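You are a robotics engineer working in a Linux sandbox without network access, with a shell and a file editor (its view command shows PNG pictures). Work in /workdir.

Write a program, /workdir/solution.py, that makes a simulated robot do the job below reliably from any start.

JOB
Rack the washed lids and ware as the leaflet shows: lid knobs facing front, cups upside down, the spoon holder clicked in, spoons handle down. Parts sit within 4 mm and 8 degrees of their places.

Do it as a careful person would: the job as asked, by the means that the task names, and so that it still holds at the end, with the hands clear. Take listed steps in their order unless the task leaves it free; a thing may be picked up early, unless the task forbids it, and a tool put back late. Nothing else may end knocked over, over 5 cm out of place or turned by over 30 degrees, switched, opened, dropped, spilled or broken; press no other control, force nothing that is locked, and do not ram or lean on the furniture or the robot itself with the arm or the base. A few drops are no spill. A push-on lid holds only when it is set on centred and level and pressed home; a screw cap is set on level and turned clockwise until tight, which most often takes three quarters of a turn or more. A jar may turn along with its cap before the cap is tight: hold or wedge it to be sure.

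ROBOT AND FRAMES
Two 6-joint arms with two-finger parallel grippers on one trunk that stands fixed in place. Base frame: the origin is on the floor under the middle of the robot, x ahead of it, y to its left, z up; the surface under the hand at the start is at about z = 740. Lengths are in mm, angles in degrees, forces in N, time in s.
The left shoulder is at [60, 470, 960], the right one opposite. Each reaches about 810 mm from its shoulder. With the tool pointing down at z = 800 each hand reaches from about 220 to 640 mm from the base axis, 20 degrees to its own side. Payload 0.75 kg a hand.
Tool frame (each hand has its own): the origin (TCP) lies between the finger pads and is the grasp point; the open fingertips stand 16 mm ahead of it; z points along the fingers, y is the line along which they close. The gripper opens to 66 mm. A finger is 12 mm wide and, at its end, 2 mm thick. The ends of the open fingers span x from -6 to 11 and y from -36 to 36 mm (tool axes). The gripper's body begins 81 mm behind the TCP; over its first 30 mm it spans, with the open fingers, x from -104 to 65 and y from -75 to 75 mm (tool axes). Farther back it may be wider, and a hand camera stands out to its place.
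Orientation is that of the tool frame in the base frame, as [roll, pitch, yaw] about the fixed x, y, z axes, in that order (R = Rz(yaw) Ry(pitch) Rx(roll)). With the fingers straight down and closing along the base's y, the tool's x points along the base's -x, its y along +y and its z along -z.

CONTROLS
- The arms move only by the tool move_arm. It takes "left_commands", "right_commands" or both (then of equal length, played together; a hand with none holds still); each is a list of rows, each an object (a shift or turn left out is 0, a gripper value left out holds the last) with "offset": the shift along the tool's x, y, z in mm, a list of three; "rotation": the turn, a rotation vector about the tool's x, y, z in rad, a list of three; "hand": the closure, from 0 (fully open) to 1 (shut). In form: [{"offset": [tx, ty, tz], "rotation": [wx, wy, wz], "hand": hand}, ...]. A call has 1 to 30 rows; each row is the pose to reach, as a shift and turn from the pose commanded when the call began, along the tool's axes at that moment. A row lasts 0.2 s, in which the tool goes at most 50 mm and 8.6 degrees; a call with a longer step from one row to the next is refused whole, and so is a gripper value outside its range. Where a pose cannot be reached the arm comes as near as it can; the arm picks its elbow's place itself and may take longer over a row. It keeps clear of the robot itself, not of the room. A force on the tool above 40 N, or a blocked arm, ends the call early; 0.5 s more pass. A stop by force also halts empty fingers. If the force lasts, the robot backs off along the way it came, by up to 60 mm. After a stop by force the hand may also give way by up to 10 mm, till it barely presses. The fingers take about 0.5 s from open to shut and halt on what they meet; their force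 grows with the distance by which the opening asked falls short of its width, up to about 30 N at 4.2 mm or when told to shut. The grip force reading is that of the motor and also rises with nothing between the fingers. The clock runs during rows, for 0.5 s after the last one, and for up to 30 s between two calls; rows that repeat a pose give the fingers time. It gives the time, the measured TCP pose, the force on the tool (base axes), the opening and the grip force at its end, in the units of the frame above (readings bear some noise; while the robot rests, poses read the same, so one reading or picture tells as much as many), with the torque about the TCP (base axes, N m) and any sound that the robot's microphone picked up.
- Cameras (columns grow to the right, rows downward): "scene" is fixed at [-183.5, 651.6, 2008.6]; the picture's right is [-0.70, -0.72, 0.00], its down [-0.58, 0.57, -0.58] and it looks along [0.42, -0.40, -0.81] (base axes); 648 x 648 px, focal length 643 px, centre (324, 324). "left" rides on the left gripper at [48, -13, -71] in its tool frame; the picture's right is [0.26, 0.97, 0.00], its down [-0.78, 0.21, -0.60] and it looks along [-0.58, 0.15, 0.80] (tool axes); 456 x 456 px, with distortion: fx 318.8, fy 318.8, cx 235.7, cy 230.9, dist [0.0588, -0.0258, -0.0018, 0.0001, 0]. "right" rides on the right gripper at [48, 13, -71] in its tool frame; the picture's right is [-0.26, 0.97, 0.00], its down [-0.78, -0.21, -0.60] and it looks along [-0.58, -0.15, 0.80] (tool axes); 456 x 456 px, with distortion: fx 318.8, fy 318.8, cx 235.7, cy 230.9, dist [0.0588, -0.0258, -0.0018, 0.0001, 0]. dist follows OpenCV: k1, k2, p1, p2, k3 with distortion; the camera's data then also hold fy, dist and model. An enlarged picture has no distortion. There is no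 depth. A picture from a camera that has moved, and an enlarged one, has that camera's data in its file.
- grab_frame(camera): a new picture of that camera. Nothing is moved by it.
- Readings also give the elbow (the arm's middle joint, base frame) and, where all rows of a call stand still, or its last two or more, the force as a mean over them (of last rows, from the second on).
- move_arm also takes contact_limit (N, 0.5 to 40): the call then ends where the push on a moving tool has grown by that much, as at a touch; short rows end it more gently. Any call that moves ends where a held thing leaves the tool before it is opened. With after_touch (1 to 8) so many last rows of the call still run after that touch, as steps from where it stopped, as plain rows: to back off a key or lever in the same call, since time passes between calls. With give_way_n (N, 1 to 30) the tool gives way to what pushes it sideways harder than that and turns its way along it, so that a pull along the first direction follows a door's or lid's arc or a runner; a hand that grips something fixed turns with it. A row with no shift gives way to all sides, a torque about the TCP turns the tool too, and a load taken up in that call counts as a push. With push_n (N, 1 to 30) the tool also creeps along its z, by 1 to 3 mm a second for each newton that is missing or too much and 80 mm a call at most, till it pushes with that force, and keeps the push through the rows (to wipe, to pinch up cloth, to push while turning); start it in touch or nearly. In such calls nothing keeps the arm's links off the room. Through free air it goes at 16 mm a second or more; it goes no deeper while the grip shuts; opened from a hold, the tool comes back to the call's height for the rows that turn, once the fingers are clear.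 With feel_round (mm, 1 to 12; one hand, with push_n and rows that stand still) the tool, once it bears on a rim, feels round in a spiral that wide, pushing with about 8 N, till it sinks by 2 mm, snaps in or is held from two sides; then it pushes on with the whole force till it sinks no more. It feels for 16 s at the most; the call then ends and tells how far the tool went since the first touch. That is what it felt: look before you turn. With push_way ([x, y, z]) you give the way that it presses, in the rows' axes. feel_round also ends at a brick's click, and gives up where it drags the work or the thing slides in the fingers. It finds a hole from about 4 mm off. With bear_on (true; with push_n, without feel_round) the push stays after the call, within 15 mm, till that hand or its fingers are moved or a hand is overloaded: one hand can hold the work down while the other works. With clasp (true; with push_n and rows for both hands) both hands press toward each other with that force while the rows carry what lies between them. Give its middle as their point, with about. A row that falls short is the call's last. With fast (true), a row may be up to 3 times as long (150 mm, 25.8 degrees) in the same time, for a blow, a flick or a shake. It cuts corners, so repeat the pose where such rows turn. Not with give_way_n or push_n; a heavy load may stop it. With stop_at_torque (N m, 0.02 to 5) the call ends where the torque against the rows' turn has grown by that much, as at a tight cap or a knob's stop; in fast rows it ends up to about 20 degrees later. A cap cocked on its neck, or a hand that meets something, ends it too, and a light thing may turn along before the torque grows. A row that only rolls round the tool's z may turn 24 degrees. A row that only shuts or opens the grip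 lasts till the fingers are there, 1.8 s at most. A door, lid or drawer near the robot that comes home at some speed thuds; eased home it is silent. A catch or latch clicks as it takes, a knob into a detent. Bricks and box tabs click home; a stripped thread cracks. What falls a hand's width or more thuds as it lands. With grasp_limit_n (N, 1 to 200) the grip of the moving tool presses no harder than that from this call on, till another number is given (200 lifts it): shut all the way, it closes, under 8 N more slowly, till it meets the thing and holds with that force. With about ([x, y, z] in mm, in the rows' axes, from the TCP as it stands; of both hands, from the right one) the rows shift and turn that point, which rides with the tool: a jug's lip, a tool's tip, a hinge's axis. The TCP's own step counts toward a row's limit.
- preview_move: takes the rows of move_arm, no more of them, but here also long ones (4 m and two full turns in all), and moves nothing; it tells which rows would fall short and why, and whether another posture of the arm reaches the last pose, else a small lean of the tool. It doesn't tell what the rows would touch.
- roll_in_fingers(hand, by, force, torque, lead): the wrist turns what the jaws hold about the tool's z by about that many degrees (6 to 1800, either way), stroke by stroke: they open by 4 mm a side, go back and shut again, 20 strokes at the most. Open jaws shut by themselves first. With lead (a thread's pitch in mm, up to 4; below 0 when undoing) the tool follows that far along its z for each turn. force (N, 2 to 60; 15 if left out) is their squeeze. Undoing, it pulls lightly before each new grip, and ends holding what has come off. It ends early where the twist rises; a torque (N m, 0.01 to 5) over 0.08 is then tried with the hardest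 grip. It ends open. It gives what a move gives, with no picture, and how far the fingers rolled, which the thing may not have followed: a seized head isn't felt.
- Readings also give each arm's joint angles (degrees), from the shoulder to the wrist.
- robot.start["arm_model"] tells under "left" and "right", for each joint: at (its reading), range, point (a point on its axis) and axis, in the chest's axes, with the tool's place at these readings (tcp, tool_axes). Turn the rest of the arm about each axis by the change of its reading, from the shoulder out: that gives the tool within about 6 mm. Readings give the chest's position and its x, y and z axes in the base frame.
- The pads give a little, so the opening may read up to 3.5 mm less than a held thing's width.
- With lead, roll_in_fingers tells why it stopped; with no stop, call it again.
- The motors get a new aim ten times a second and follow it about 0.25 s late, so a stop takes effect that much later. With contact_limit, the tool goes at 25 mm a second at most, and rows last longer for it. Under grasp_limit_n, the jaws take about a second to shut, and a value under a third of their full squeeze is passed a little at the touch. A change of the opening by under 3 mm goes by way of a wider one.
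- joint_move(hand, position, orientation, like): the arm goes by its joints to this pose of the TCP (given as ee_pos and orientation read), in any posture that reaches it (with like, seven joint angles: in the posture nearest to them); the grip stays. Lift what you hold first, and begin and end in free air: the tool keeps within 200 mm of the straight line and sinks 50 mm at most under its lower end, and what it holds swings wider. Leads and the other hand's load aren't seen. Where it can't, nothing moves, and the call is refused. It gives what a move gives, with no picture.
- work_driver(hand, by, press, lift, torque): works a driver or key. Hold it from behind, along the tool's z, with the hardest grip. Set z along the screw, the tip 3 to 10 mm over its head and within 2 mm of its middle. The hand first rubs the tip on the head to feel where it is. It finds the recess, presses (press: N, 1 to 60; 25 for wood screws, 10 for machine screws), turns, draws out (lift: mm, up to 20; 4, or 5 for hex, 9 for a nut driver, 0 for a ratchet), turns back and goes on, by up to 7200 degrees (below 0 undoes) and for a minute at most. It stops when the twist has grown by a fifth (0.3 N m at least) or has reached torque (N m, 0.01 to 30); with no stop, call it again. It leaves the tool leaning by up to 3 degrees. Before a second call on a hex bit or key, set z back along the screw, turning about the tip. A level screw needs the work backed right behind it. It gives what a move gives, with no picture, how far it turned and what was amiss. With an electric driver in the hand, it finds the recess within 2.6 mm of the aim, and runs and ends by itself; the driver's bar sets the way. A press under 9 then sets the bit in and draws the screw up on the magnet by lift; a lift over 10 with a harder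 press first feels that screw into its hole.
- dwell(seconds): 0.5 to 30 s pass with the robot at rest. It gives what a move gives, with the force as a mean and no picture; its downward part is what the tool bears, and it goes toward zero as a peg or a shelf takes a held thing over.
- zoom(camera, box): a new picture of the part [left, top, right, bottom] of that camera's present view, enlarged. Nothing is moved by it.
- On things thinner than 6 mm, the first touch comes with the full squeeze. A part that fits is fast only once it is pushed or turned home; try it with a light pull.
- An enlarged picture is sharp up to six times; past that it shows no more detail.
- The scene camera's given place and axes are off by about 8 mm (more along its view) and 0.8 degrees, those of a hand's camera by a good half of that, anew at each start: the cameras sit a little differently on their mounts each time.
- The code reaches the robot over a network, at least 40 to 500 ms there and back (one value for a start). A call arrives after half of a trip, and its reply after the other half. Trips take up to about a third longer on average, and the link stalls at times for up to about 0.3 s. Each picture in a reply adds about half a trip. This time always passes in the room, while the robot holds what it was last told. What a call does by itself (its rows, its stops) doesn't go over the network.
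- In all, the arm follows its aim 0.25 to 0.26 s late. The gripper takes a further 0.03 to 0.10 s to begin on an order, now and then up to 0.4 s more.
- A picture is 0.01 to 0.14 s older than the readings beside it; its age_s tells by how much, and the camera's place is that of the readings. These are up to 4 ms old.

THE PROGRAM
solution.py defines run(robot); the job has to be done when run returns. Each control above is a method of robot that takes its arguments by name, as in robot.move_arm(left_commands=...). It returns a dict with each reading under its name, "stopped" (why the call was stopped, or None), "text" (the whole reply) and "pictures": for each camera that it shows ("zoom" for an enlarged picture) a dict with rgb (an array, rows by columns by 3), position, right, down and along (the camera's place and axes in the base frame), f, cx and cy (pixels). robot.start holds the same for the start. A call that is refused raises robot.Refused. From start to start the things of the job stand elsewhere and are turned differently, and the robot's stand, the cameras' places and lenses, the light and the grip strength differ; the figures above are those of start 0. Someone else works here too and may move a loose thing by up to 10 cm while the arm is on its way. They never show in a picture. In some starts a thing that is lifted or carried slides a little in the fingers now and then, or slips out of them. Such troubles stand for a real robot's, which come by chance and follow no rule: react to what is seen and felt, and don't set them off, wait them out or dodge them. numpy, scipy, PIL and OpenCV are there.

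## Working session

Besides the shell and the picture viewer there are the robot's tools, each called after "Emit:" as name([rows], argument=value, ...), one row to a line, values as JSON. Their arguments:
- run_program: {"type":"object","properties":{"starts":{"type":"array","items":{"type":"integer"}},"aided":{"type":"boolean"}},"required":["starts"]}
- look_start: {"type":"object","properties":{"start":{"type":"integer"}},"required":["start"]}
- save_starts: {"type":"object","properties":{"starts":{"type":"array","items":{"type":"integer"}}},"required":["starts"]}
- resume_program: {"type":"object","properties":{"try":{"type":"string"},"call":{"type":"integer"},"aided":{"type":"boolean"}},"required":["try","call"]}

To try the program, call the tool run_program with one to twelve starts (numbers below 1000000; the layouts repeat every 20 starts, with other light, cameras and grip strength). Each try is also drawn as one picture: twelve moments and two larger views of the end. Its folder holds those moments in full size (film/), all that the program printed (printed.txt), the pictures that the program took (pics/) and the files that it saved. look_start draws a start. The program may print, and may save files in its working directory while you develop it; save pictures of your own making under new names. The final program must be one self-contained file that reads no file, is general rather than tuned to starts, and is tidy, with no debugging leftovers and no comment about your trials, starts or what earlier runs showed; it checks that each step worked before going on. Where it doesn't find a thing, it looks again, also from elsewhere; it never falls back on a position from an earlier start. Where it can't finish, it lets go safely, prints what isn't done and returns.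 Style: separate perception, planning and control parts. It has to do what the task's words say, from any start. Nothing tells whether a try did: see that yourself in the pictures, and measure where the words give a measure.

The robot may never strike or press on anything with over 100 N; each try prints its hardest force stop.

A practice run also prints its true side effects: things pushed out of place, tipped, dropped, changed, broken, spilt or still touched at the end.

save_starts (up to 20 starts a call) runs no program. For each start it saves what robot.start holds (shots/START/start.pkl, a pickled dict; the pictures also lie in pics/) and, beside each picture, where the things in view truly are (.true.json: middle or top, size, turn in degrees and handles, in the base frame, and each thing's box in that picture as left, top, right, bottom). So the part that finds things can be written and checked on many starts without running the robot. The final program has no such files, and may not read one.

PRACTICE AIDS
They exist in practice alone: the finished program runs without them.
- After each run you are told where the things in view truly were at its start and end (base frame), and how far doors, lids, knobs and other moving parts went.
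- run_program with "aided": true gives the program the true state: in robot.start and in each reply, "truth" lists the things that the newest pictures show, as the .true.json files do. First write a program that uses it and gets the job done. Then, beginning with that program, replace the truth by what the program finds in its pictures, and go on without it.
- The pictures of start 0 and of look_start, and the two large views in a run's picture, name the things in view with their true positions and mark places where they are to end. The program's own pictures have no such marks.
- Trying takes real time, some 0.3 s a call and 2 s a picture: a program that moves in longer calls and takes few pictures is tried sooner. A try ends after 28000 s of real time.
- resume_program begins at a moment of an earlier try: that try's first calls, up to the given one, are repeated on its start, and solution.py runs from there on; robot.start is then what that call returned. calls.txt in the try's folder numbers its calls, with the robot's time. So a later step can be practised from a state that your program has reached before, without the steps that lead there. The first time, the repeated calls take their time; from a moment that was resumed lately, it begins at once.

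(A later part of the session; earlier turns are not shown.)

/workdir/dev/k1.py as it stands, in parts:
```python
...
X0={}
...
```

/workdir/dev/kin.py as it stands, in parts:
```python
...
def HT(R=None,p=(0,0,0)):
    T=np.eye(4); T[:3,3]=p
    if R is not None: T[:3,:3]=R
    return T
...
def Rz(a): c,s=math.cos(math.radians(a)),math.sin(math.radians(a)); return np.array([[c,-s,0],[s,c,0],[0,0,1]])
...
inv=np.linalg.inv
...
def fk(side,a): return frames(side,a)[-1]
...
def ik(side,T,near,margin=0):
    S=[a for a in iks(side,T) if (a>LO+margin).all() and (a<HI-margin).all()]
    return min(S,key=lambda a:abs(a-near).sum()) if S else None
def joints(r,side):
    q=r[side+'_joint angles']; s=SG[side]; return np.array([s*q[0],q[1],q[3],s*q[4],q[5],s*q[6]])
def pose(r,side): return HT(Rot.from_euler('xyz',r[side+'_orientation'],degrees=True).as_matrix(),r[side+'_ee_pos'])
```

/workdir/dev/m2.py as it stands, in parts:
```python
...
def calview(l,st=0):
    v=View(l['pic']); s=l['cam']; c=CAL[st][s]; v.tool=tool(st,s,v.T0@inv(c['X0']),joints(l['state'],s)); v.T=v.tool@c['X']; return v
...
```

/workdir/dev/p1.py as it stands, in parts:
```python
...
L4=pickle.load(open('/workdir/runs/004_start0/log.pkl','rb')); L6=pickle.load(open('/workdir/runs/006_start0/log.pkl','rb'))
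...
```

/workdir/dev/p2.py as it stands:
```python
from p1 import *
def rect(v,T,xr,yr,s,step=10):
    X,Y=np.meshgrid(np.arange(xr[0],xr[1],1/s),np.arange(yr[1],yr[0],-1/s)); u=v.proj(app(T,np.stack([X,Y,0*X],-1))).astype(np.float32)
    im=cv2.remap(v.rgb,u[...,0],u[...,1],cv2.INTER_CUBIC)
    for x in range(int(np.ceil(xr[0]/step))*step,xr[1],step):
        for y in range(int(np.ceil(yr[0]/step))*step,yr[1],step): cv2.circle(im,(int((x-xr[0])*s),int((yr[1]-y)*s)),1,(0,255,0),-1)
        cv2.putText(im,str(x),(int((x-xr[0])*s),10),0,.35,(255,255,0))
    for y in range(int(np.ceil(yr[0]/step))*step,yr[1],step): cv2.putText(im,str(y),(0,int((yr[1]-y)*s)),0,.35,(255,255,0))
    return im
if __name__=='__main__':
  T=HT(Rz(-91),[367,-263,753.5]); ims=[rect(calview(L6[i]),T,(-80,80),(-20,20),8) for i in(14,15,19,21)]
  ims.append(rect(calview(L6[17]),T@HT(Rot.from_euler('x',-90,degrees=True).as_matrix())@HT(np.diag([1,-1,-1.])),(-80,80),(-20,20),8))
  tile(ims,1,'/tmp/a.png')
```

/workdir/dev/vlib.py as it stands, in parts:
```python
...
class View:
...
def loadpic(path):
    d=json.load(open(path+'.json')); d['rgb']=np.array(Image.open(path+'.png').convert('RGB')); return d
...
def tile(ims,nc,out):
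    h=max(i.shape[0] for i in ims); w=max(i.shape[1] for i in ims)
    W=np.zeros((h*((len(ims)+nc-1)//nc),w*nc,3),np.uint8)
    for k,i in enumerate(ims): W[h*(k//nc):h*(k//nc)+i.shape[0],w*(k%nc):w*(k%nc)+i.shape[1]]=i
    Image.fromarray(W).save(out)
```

View /tmp/a.png

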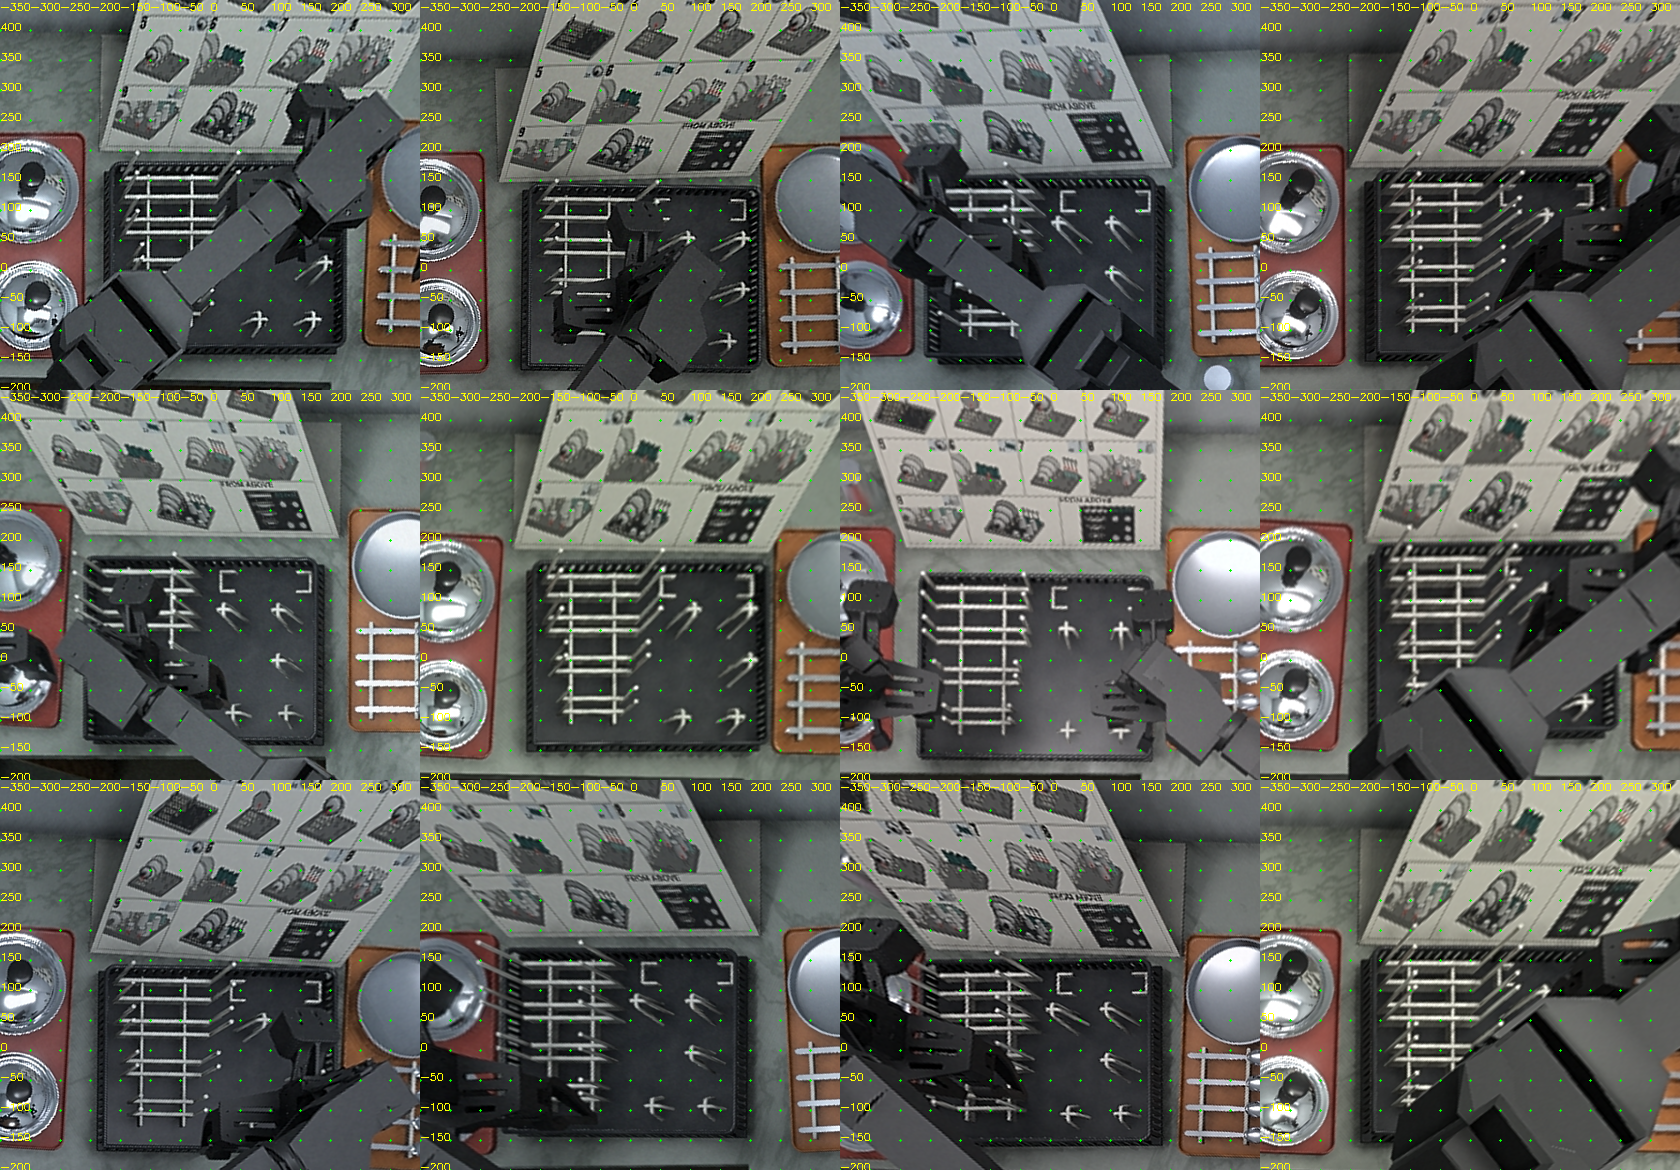

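View /tmp/b.png

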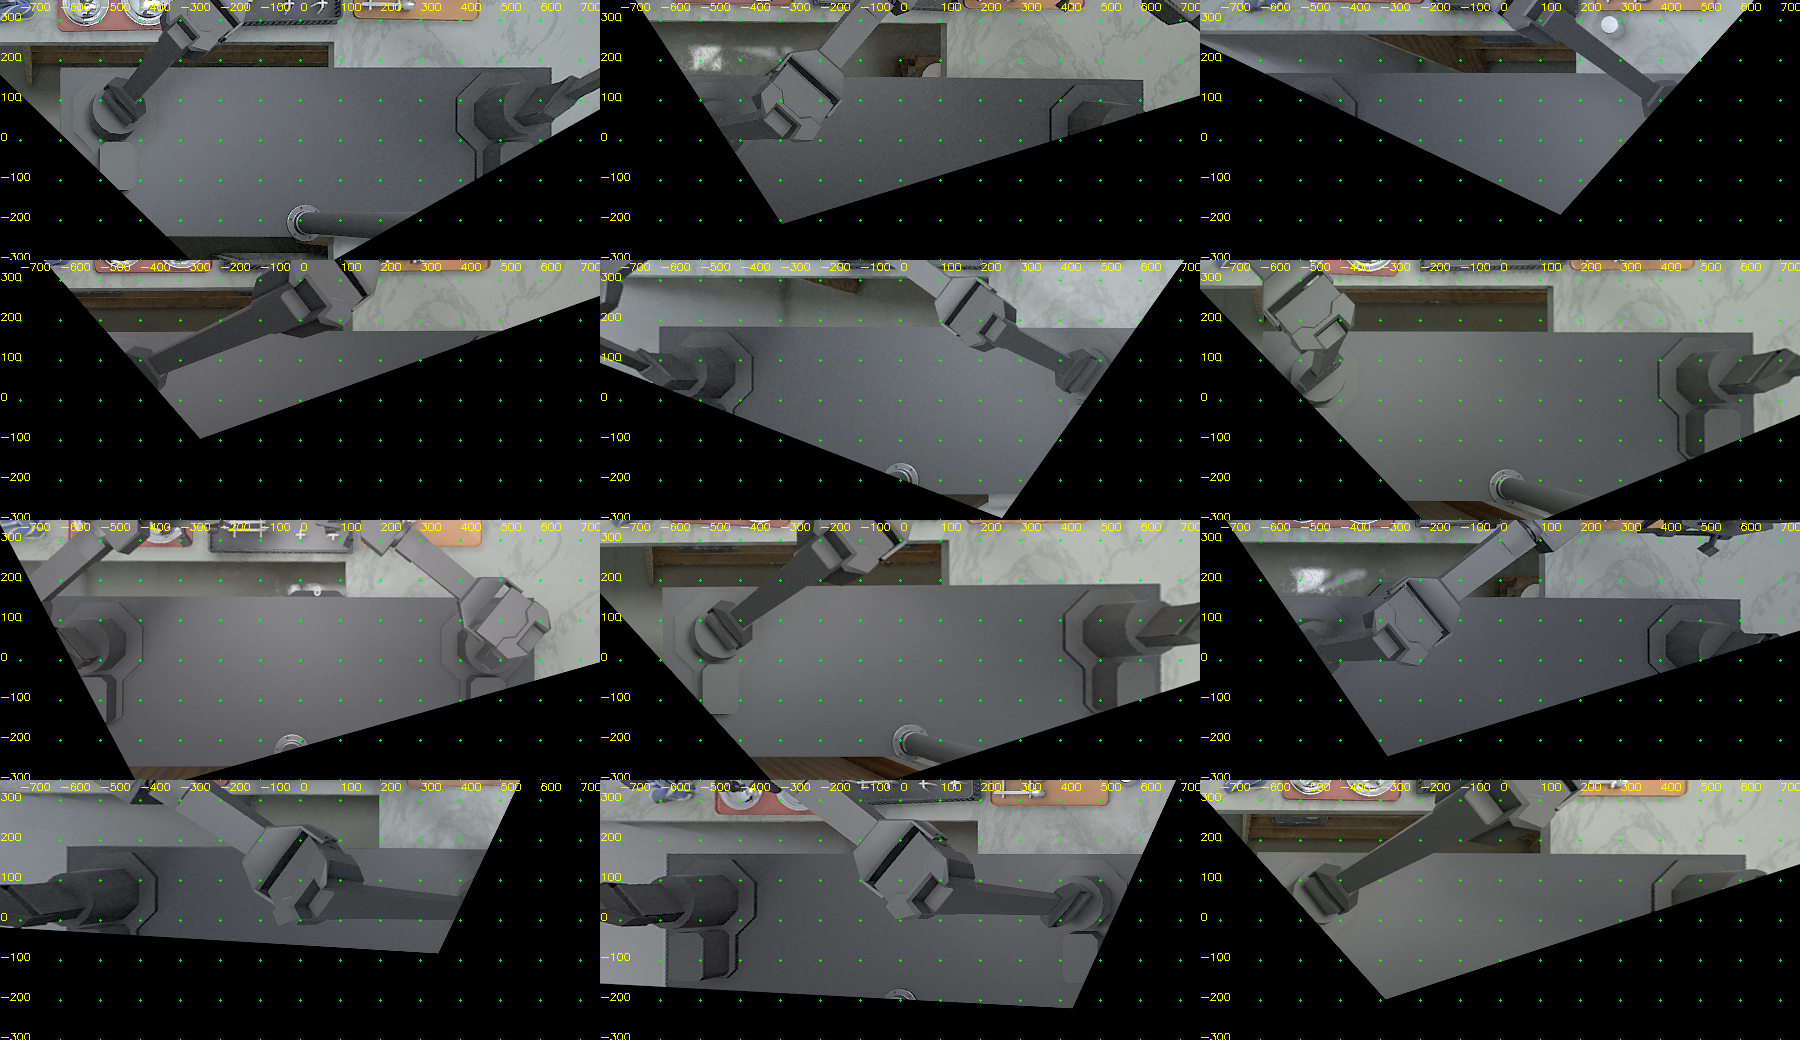

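```bash
cd /workdir/dev; cat > p4.py <<'E'
from p2 import *
v=View(loadpic('/workdir/shots/0/pics/000_scene'))
print(v.hit([[465,85]],740))
for u in([136,220],[283,130]):
    print([ (z,v.hit([u],z)[0].round()) for z in(980,1000,1020,1040)])
ims=[]
for st in range(20):
    v=View(loadpic(f'/workdir/shots/{st}/pics/000_scene')); tr=json.load(open(f'/workdir/shots/{st}/pics/000_scene.true.json'))['things']
    r=[t for t in tr if t['name']=='draining rack'][0]; T=HT(Rz(r['yaw']+90),r['centre'][:2]+[740])
    ims.append(rect(v,T@HT(Rz(-90)),(-800,1000),(-400,500),.25,200))
tile(ims,4,'/tmp/a.png')
E
python3 p4.py | tail -3
```

```text
[[ 831.31 -982.57  740.  ]]
[(980, array([834., 243., 980.])), (1000, array([ 814.,  251., 1000.])), (1020, array([ 794.,  259., 1020.])), (1040, array([ 774.,  267., 1040.]))]
[(980, array([ 838., -200.,  980.])), (1000, array([ 818., -183., 1000.])), (1020, array([ 798., -166., 1020.])), (1040, array([ 779., -150., 1040.]))]
```

View /tmp/a.png

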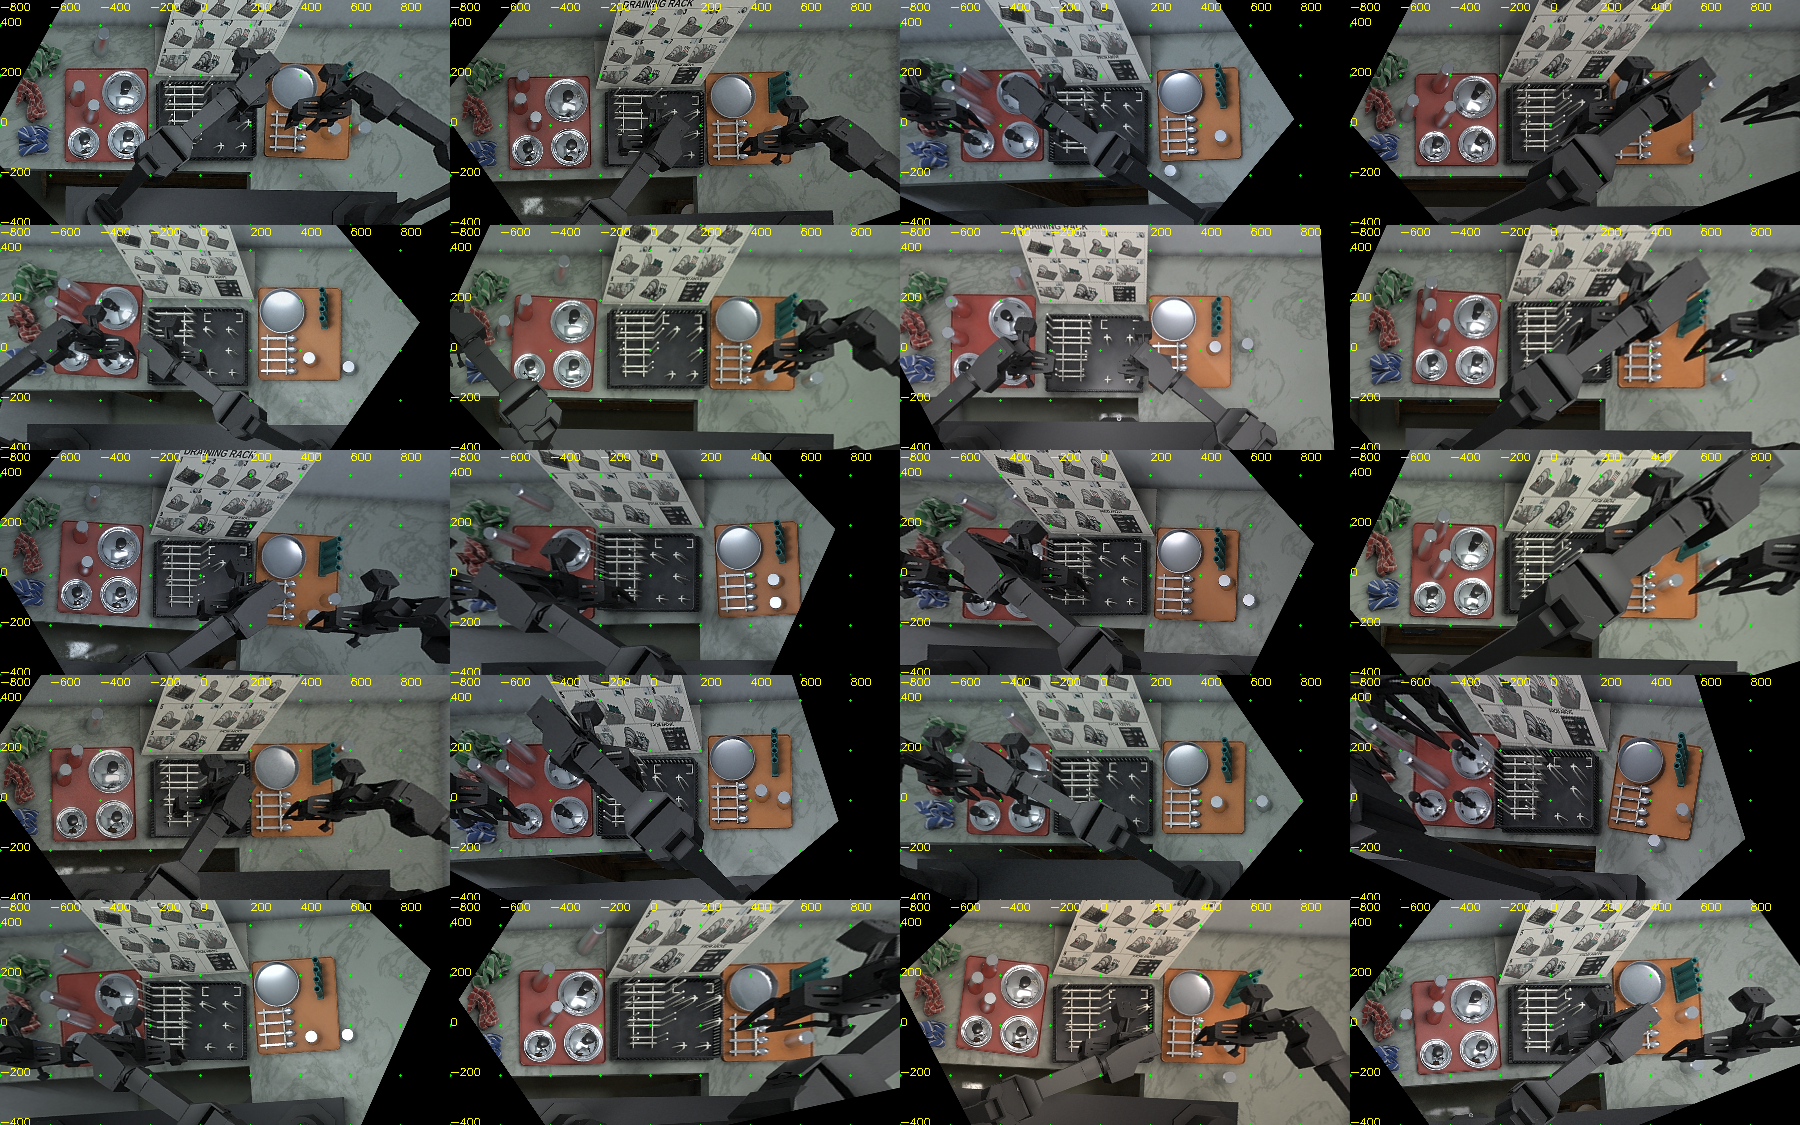

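```bash
cd /workdir/dev
cat > p5.py <<'E'
from p2 import *
for s in('left','right'):
    X=[]
    for st in range(20):
        r=pickle.load(open(f'/workdir/shots/{st}/start.pkl','rb')); X.append(inv(pose(r,s))@View(r['pictures'][s]).T0)
    X=np.array(X); print(s,np.round(X.mean(0),5).tolist(),X.std(0).max(0))
print(r.keys(), {k:v for k,v in r['pictures']['left'].items() if k!='rgb'}, {k:v for k,v in L6[1]['pic'].items() if k!='rgb'}, {k:v for k,v in L6[0]['pic'].items() if k!='rgb'})
Rx90=HT(Rot.from_euler('x',90,degrees=True).as_matrix())
ims=[rect(calview(L6[3]),HT(Rz(-1),[604,-447.4,744])@HT(None,[0,13.5,0])@Rx90,(-80,80),(-10,70),4,5),rect(calview(L6[7]),HT(Rz(-1),[604,-447.4,744])@HT(None,[0,-13.5,0])@Rx90,(-80,80),(-10,70),4,5)]
for i,c in((50,[576.75,379,744]),(53,[377,533,744])):
    v=calview(L4[i]); d=v.T[:3,3]-c; az=np.degrees(np.arctan2(d[1],d[0])); print(np.degrees(np.arctan2(d[2]-45,np.hypot(*d[:2]))))
    ims.append((255*(rect(v,HT(Rz(az+90),c)@Rx90,(-32,32),(0,70),10,5)/255)**.6).astype(np.uint8))
tile(ims,2,'/tmp/a.png')
E
python3 p5.py | tail -6
```

```text
right [[-0.2564, -0.7755, -0.577, 48.0379], [0.9666, -0.2059, -0.1527, 12.914], [-0.0004, -0.5969, 0.8023, -70.6096], [0.0, 0.0, 0.0, 1.0]] [0.28 0.3  0.32 0.06 0.05 0.06]
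left [[0.2561, -0.77585, -0.5766, 47.94028], [0.96665, 0.20541, 0.15296, -12.55484], [-0.00023, -0.59655, 0.80258, -70.88039], [0.0, 0.0, 0.0, 1.0]] [0.   0.   0.   0.64]
right [[-0.25613, -0.77576, -0.57671, 48.01419], [0.96664, -0.20563, -0.15271, 12.84368], [-0.00012, -0.59658, 0.80255, -70.49145], [0.0, 0.0, 0.0, 1.0]] [0.   0.   0.   0.52]
dict_keys(['stopped', 'text', 'time', 'left_ee_pos', 'left_orientation', 'left_ft_force', 'left_moment', 'left_width', 'left_gripper_force', 'left_joint angles', 'left_elbow', 'right_ee_pos', 'right_orientation', 'right_ft_force', 'right_moment', 'right_width', 'right_gripper_force', 'right_joint angles', 'right_elbow', 'chest position', 'chest axes', 'pictures', 'arm_model']) {'position': array([ 299.9,   40.8, 1070.8]), 'right': array([-0.25,  0.97,  0.02]), 'down': array([0.78, 0.19, 0.59]), 'along': array([ 0.57,  0.16, -0.81]), 'f': 318.8, 'cx': 235.7, 'cy': 230.9, 'fy': 318.8, 'dist': array([ 0.06, -0.03, -0.  ,  0.  ,  0.  ]), 'model': 'radial', 'age_s': 0.03} {'position': array([ 495.2, -410.9,  976.2]), 'right': array([ 0.25,  0.97, -0.01]), 'down': array([ 0.84, -0.21,  0.5 ]), 'along': array([ 0.48, -0.14, -0.86]), 'f': 665.1, 'cx': 239.6, 'cy': 235.4, 'age_s': 0.048} {'position': array([ 495.2, -410.9,  976.2]), 'right': array([ 0.25,  0.97, -0.01]), 'down': array([ 0.84, -0.21,  0.5 ]), 'along': array([ 0.48, -0.14, -0.86]), 'f': 318.8, 'cx': 235.7, 'cy': 230.9, 'fy': 318.8, 'dist': array([ 0.06, -0.03, -0.  ,  0.  ,  0.  ]), 'model': 'radial', 'age_s': 0.037}
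21.102879746116017
50.46158800849423
```

View /tmp/a.png

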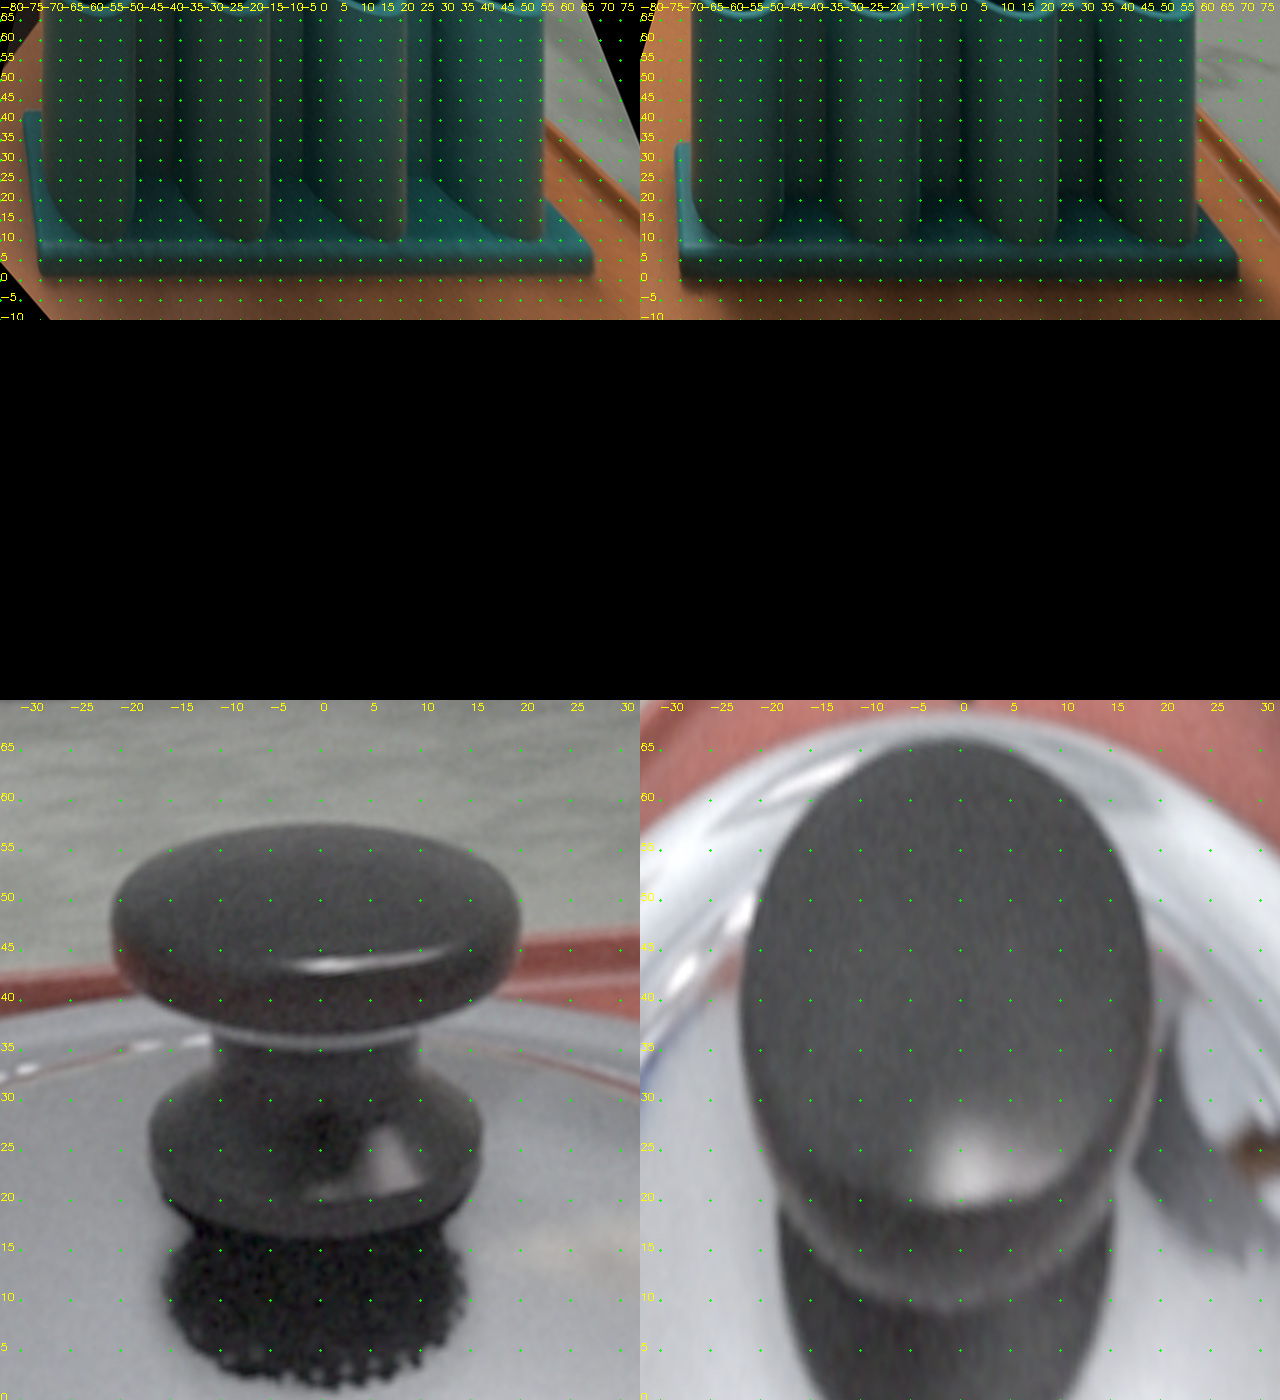

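```bash
cd /workdir/dev; cat > p6.py <<'E'
from m2 import *
L=pickle.load(open('/workdir/runs/005_start2/log.pkl','rb')); A=[];B=[];C=[]
for l in L:
    if l['state'] is None: continue
    s=l['cam']; q=joints(l['state'],s); v=View(l['pic']); T=pose(l['state'],s)
    A.append(T[:3,3]-fk(s,q)[:3,3]); B.append((v.T0@inv(X0[s]))[:3,3]-fk(s,q)[:3,3]); C.append(np.r_[q,ik(s,v.T0@inv(X0[s]),q,-5)-q])
print(np.std(A,0),np.std(B,0),np.std(np.array(A)-B,0),np.mean(A,0),np.mean(B,0)); print(np.std(C,0)[6:]*100)
qq=np.array(C)[:,:6]; st=360/4096
for nm,Q in(('read',qq),('cam',qq+np.array(C)[:,6:])): print(nm,np.abs(np.exp(2j*np.pi*Q/st).mean(0)))
print(repr(l['pic']['right'].tolist()),l['state']['right_joint angles'],l['state']['text'])
E
python3 p6.py | tail -n +3
```

```text
[0.25 0.22 0.35] [0.34 0.35 0.37] [0.29 0.26 0.2 ] [-0.02 -0.02  0.25] [0.6  0.07 0.21]
[ 5.33 15.64 29.35  6.16 15.33  9.78]
read [0.23 0.13 0.19 0.12 0.16 0.09]
cam [0.21 0.08 0.19 0.09 0.19 0.15]
[-0.135, 0.9905, 0.0288] [55.7, 35.9, 0.0, 55.1, -2.6, 84.5, 33.3] time: 144.1
left_ee_pos: [222.1, 586.3, 1117.0]
left_orientation: [-178.7, 9.7, -144.6]
left_ft_force: [0.4, -0.1, -0.2]
left_moment: [0.02, -0.01, -0.01]
left_width: 65.9
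left_gripper_force: 0.0
left_joint angles: [-37.3, -35.3, 0.0, 110.9, 1.7, 94.8, -1.7]
left_elbow: [-38.9, 395.0, 1238.9]
right_ee_pos: [371.4, -29.4, 963.9]
right_orientation: [179.8, 5.2, -157.4]
right_ft_force: [-12.1, -16.6, -4.4]
right_moment: [0.3, -0.06, 0.05]
right_width: 65.9
right_gripper_force: 0.0
right_joint angles: [55.7, 35.9, 0.0, 55.1, -2.6, 84.5, 33.3]
right_elbow: [186.0, -285.1, 1168.1]
right joints allow a turn about the tool's z of: [140.0, -200.0]
chest position: [0.0, -0.1, 959.9]
chest axes: [[1.0, 0.0, 0.0], [0.0, 1.0, 0.0], [0.0, 0.0, 1.0]]
```

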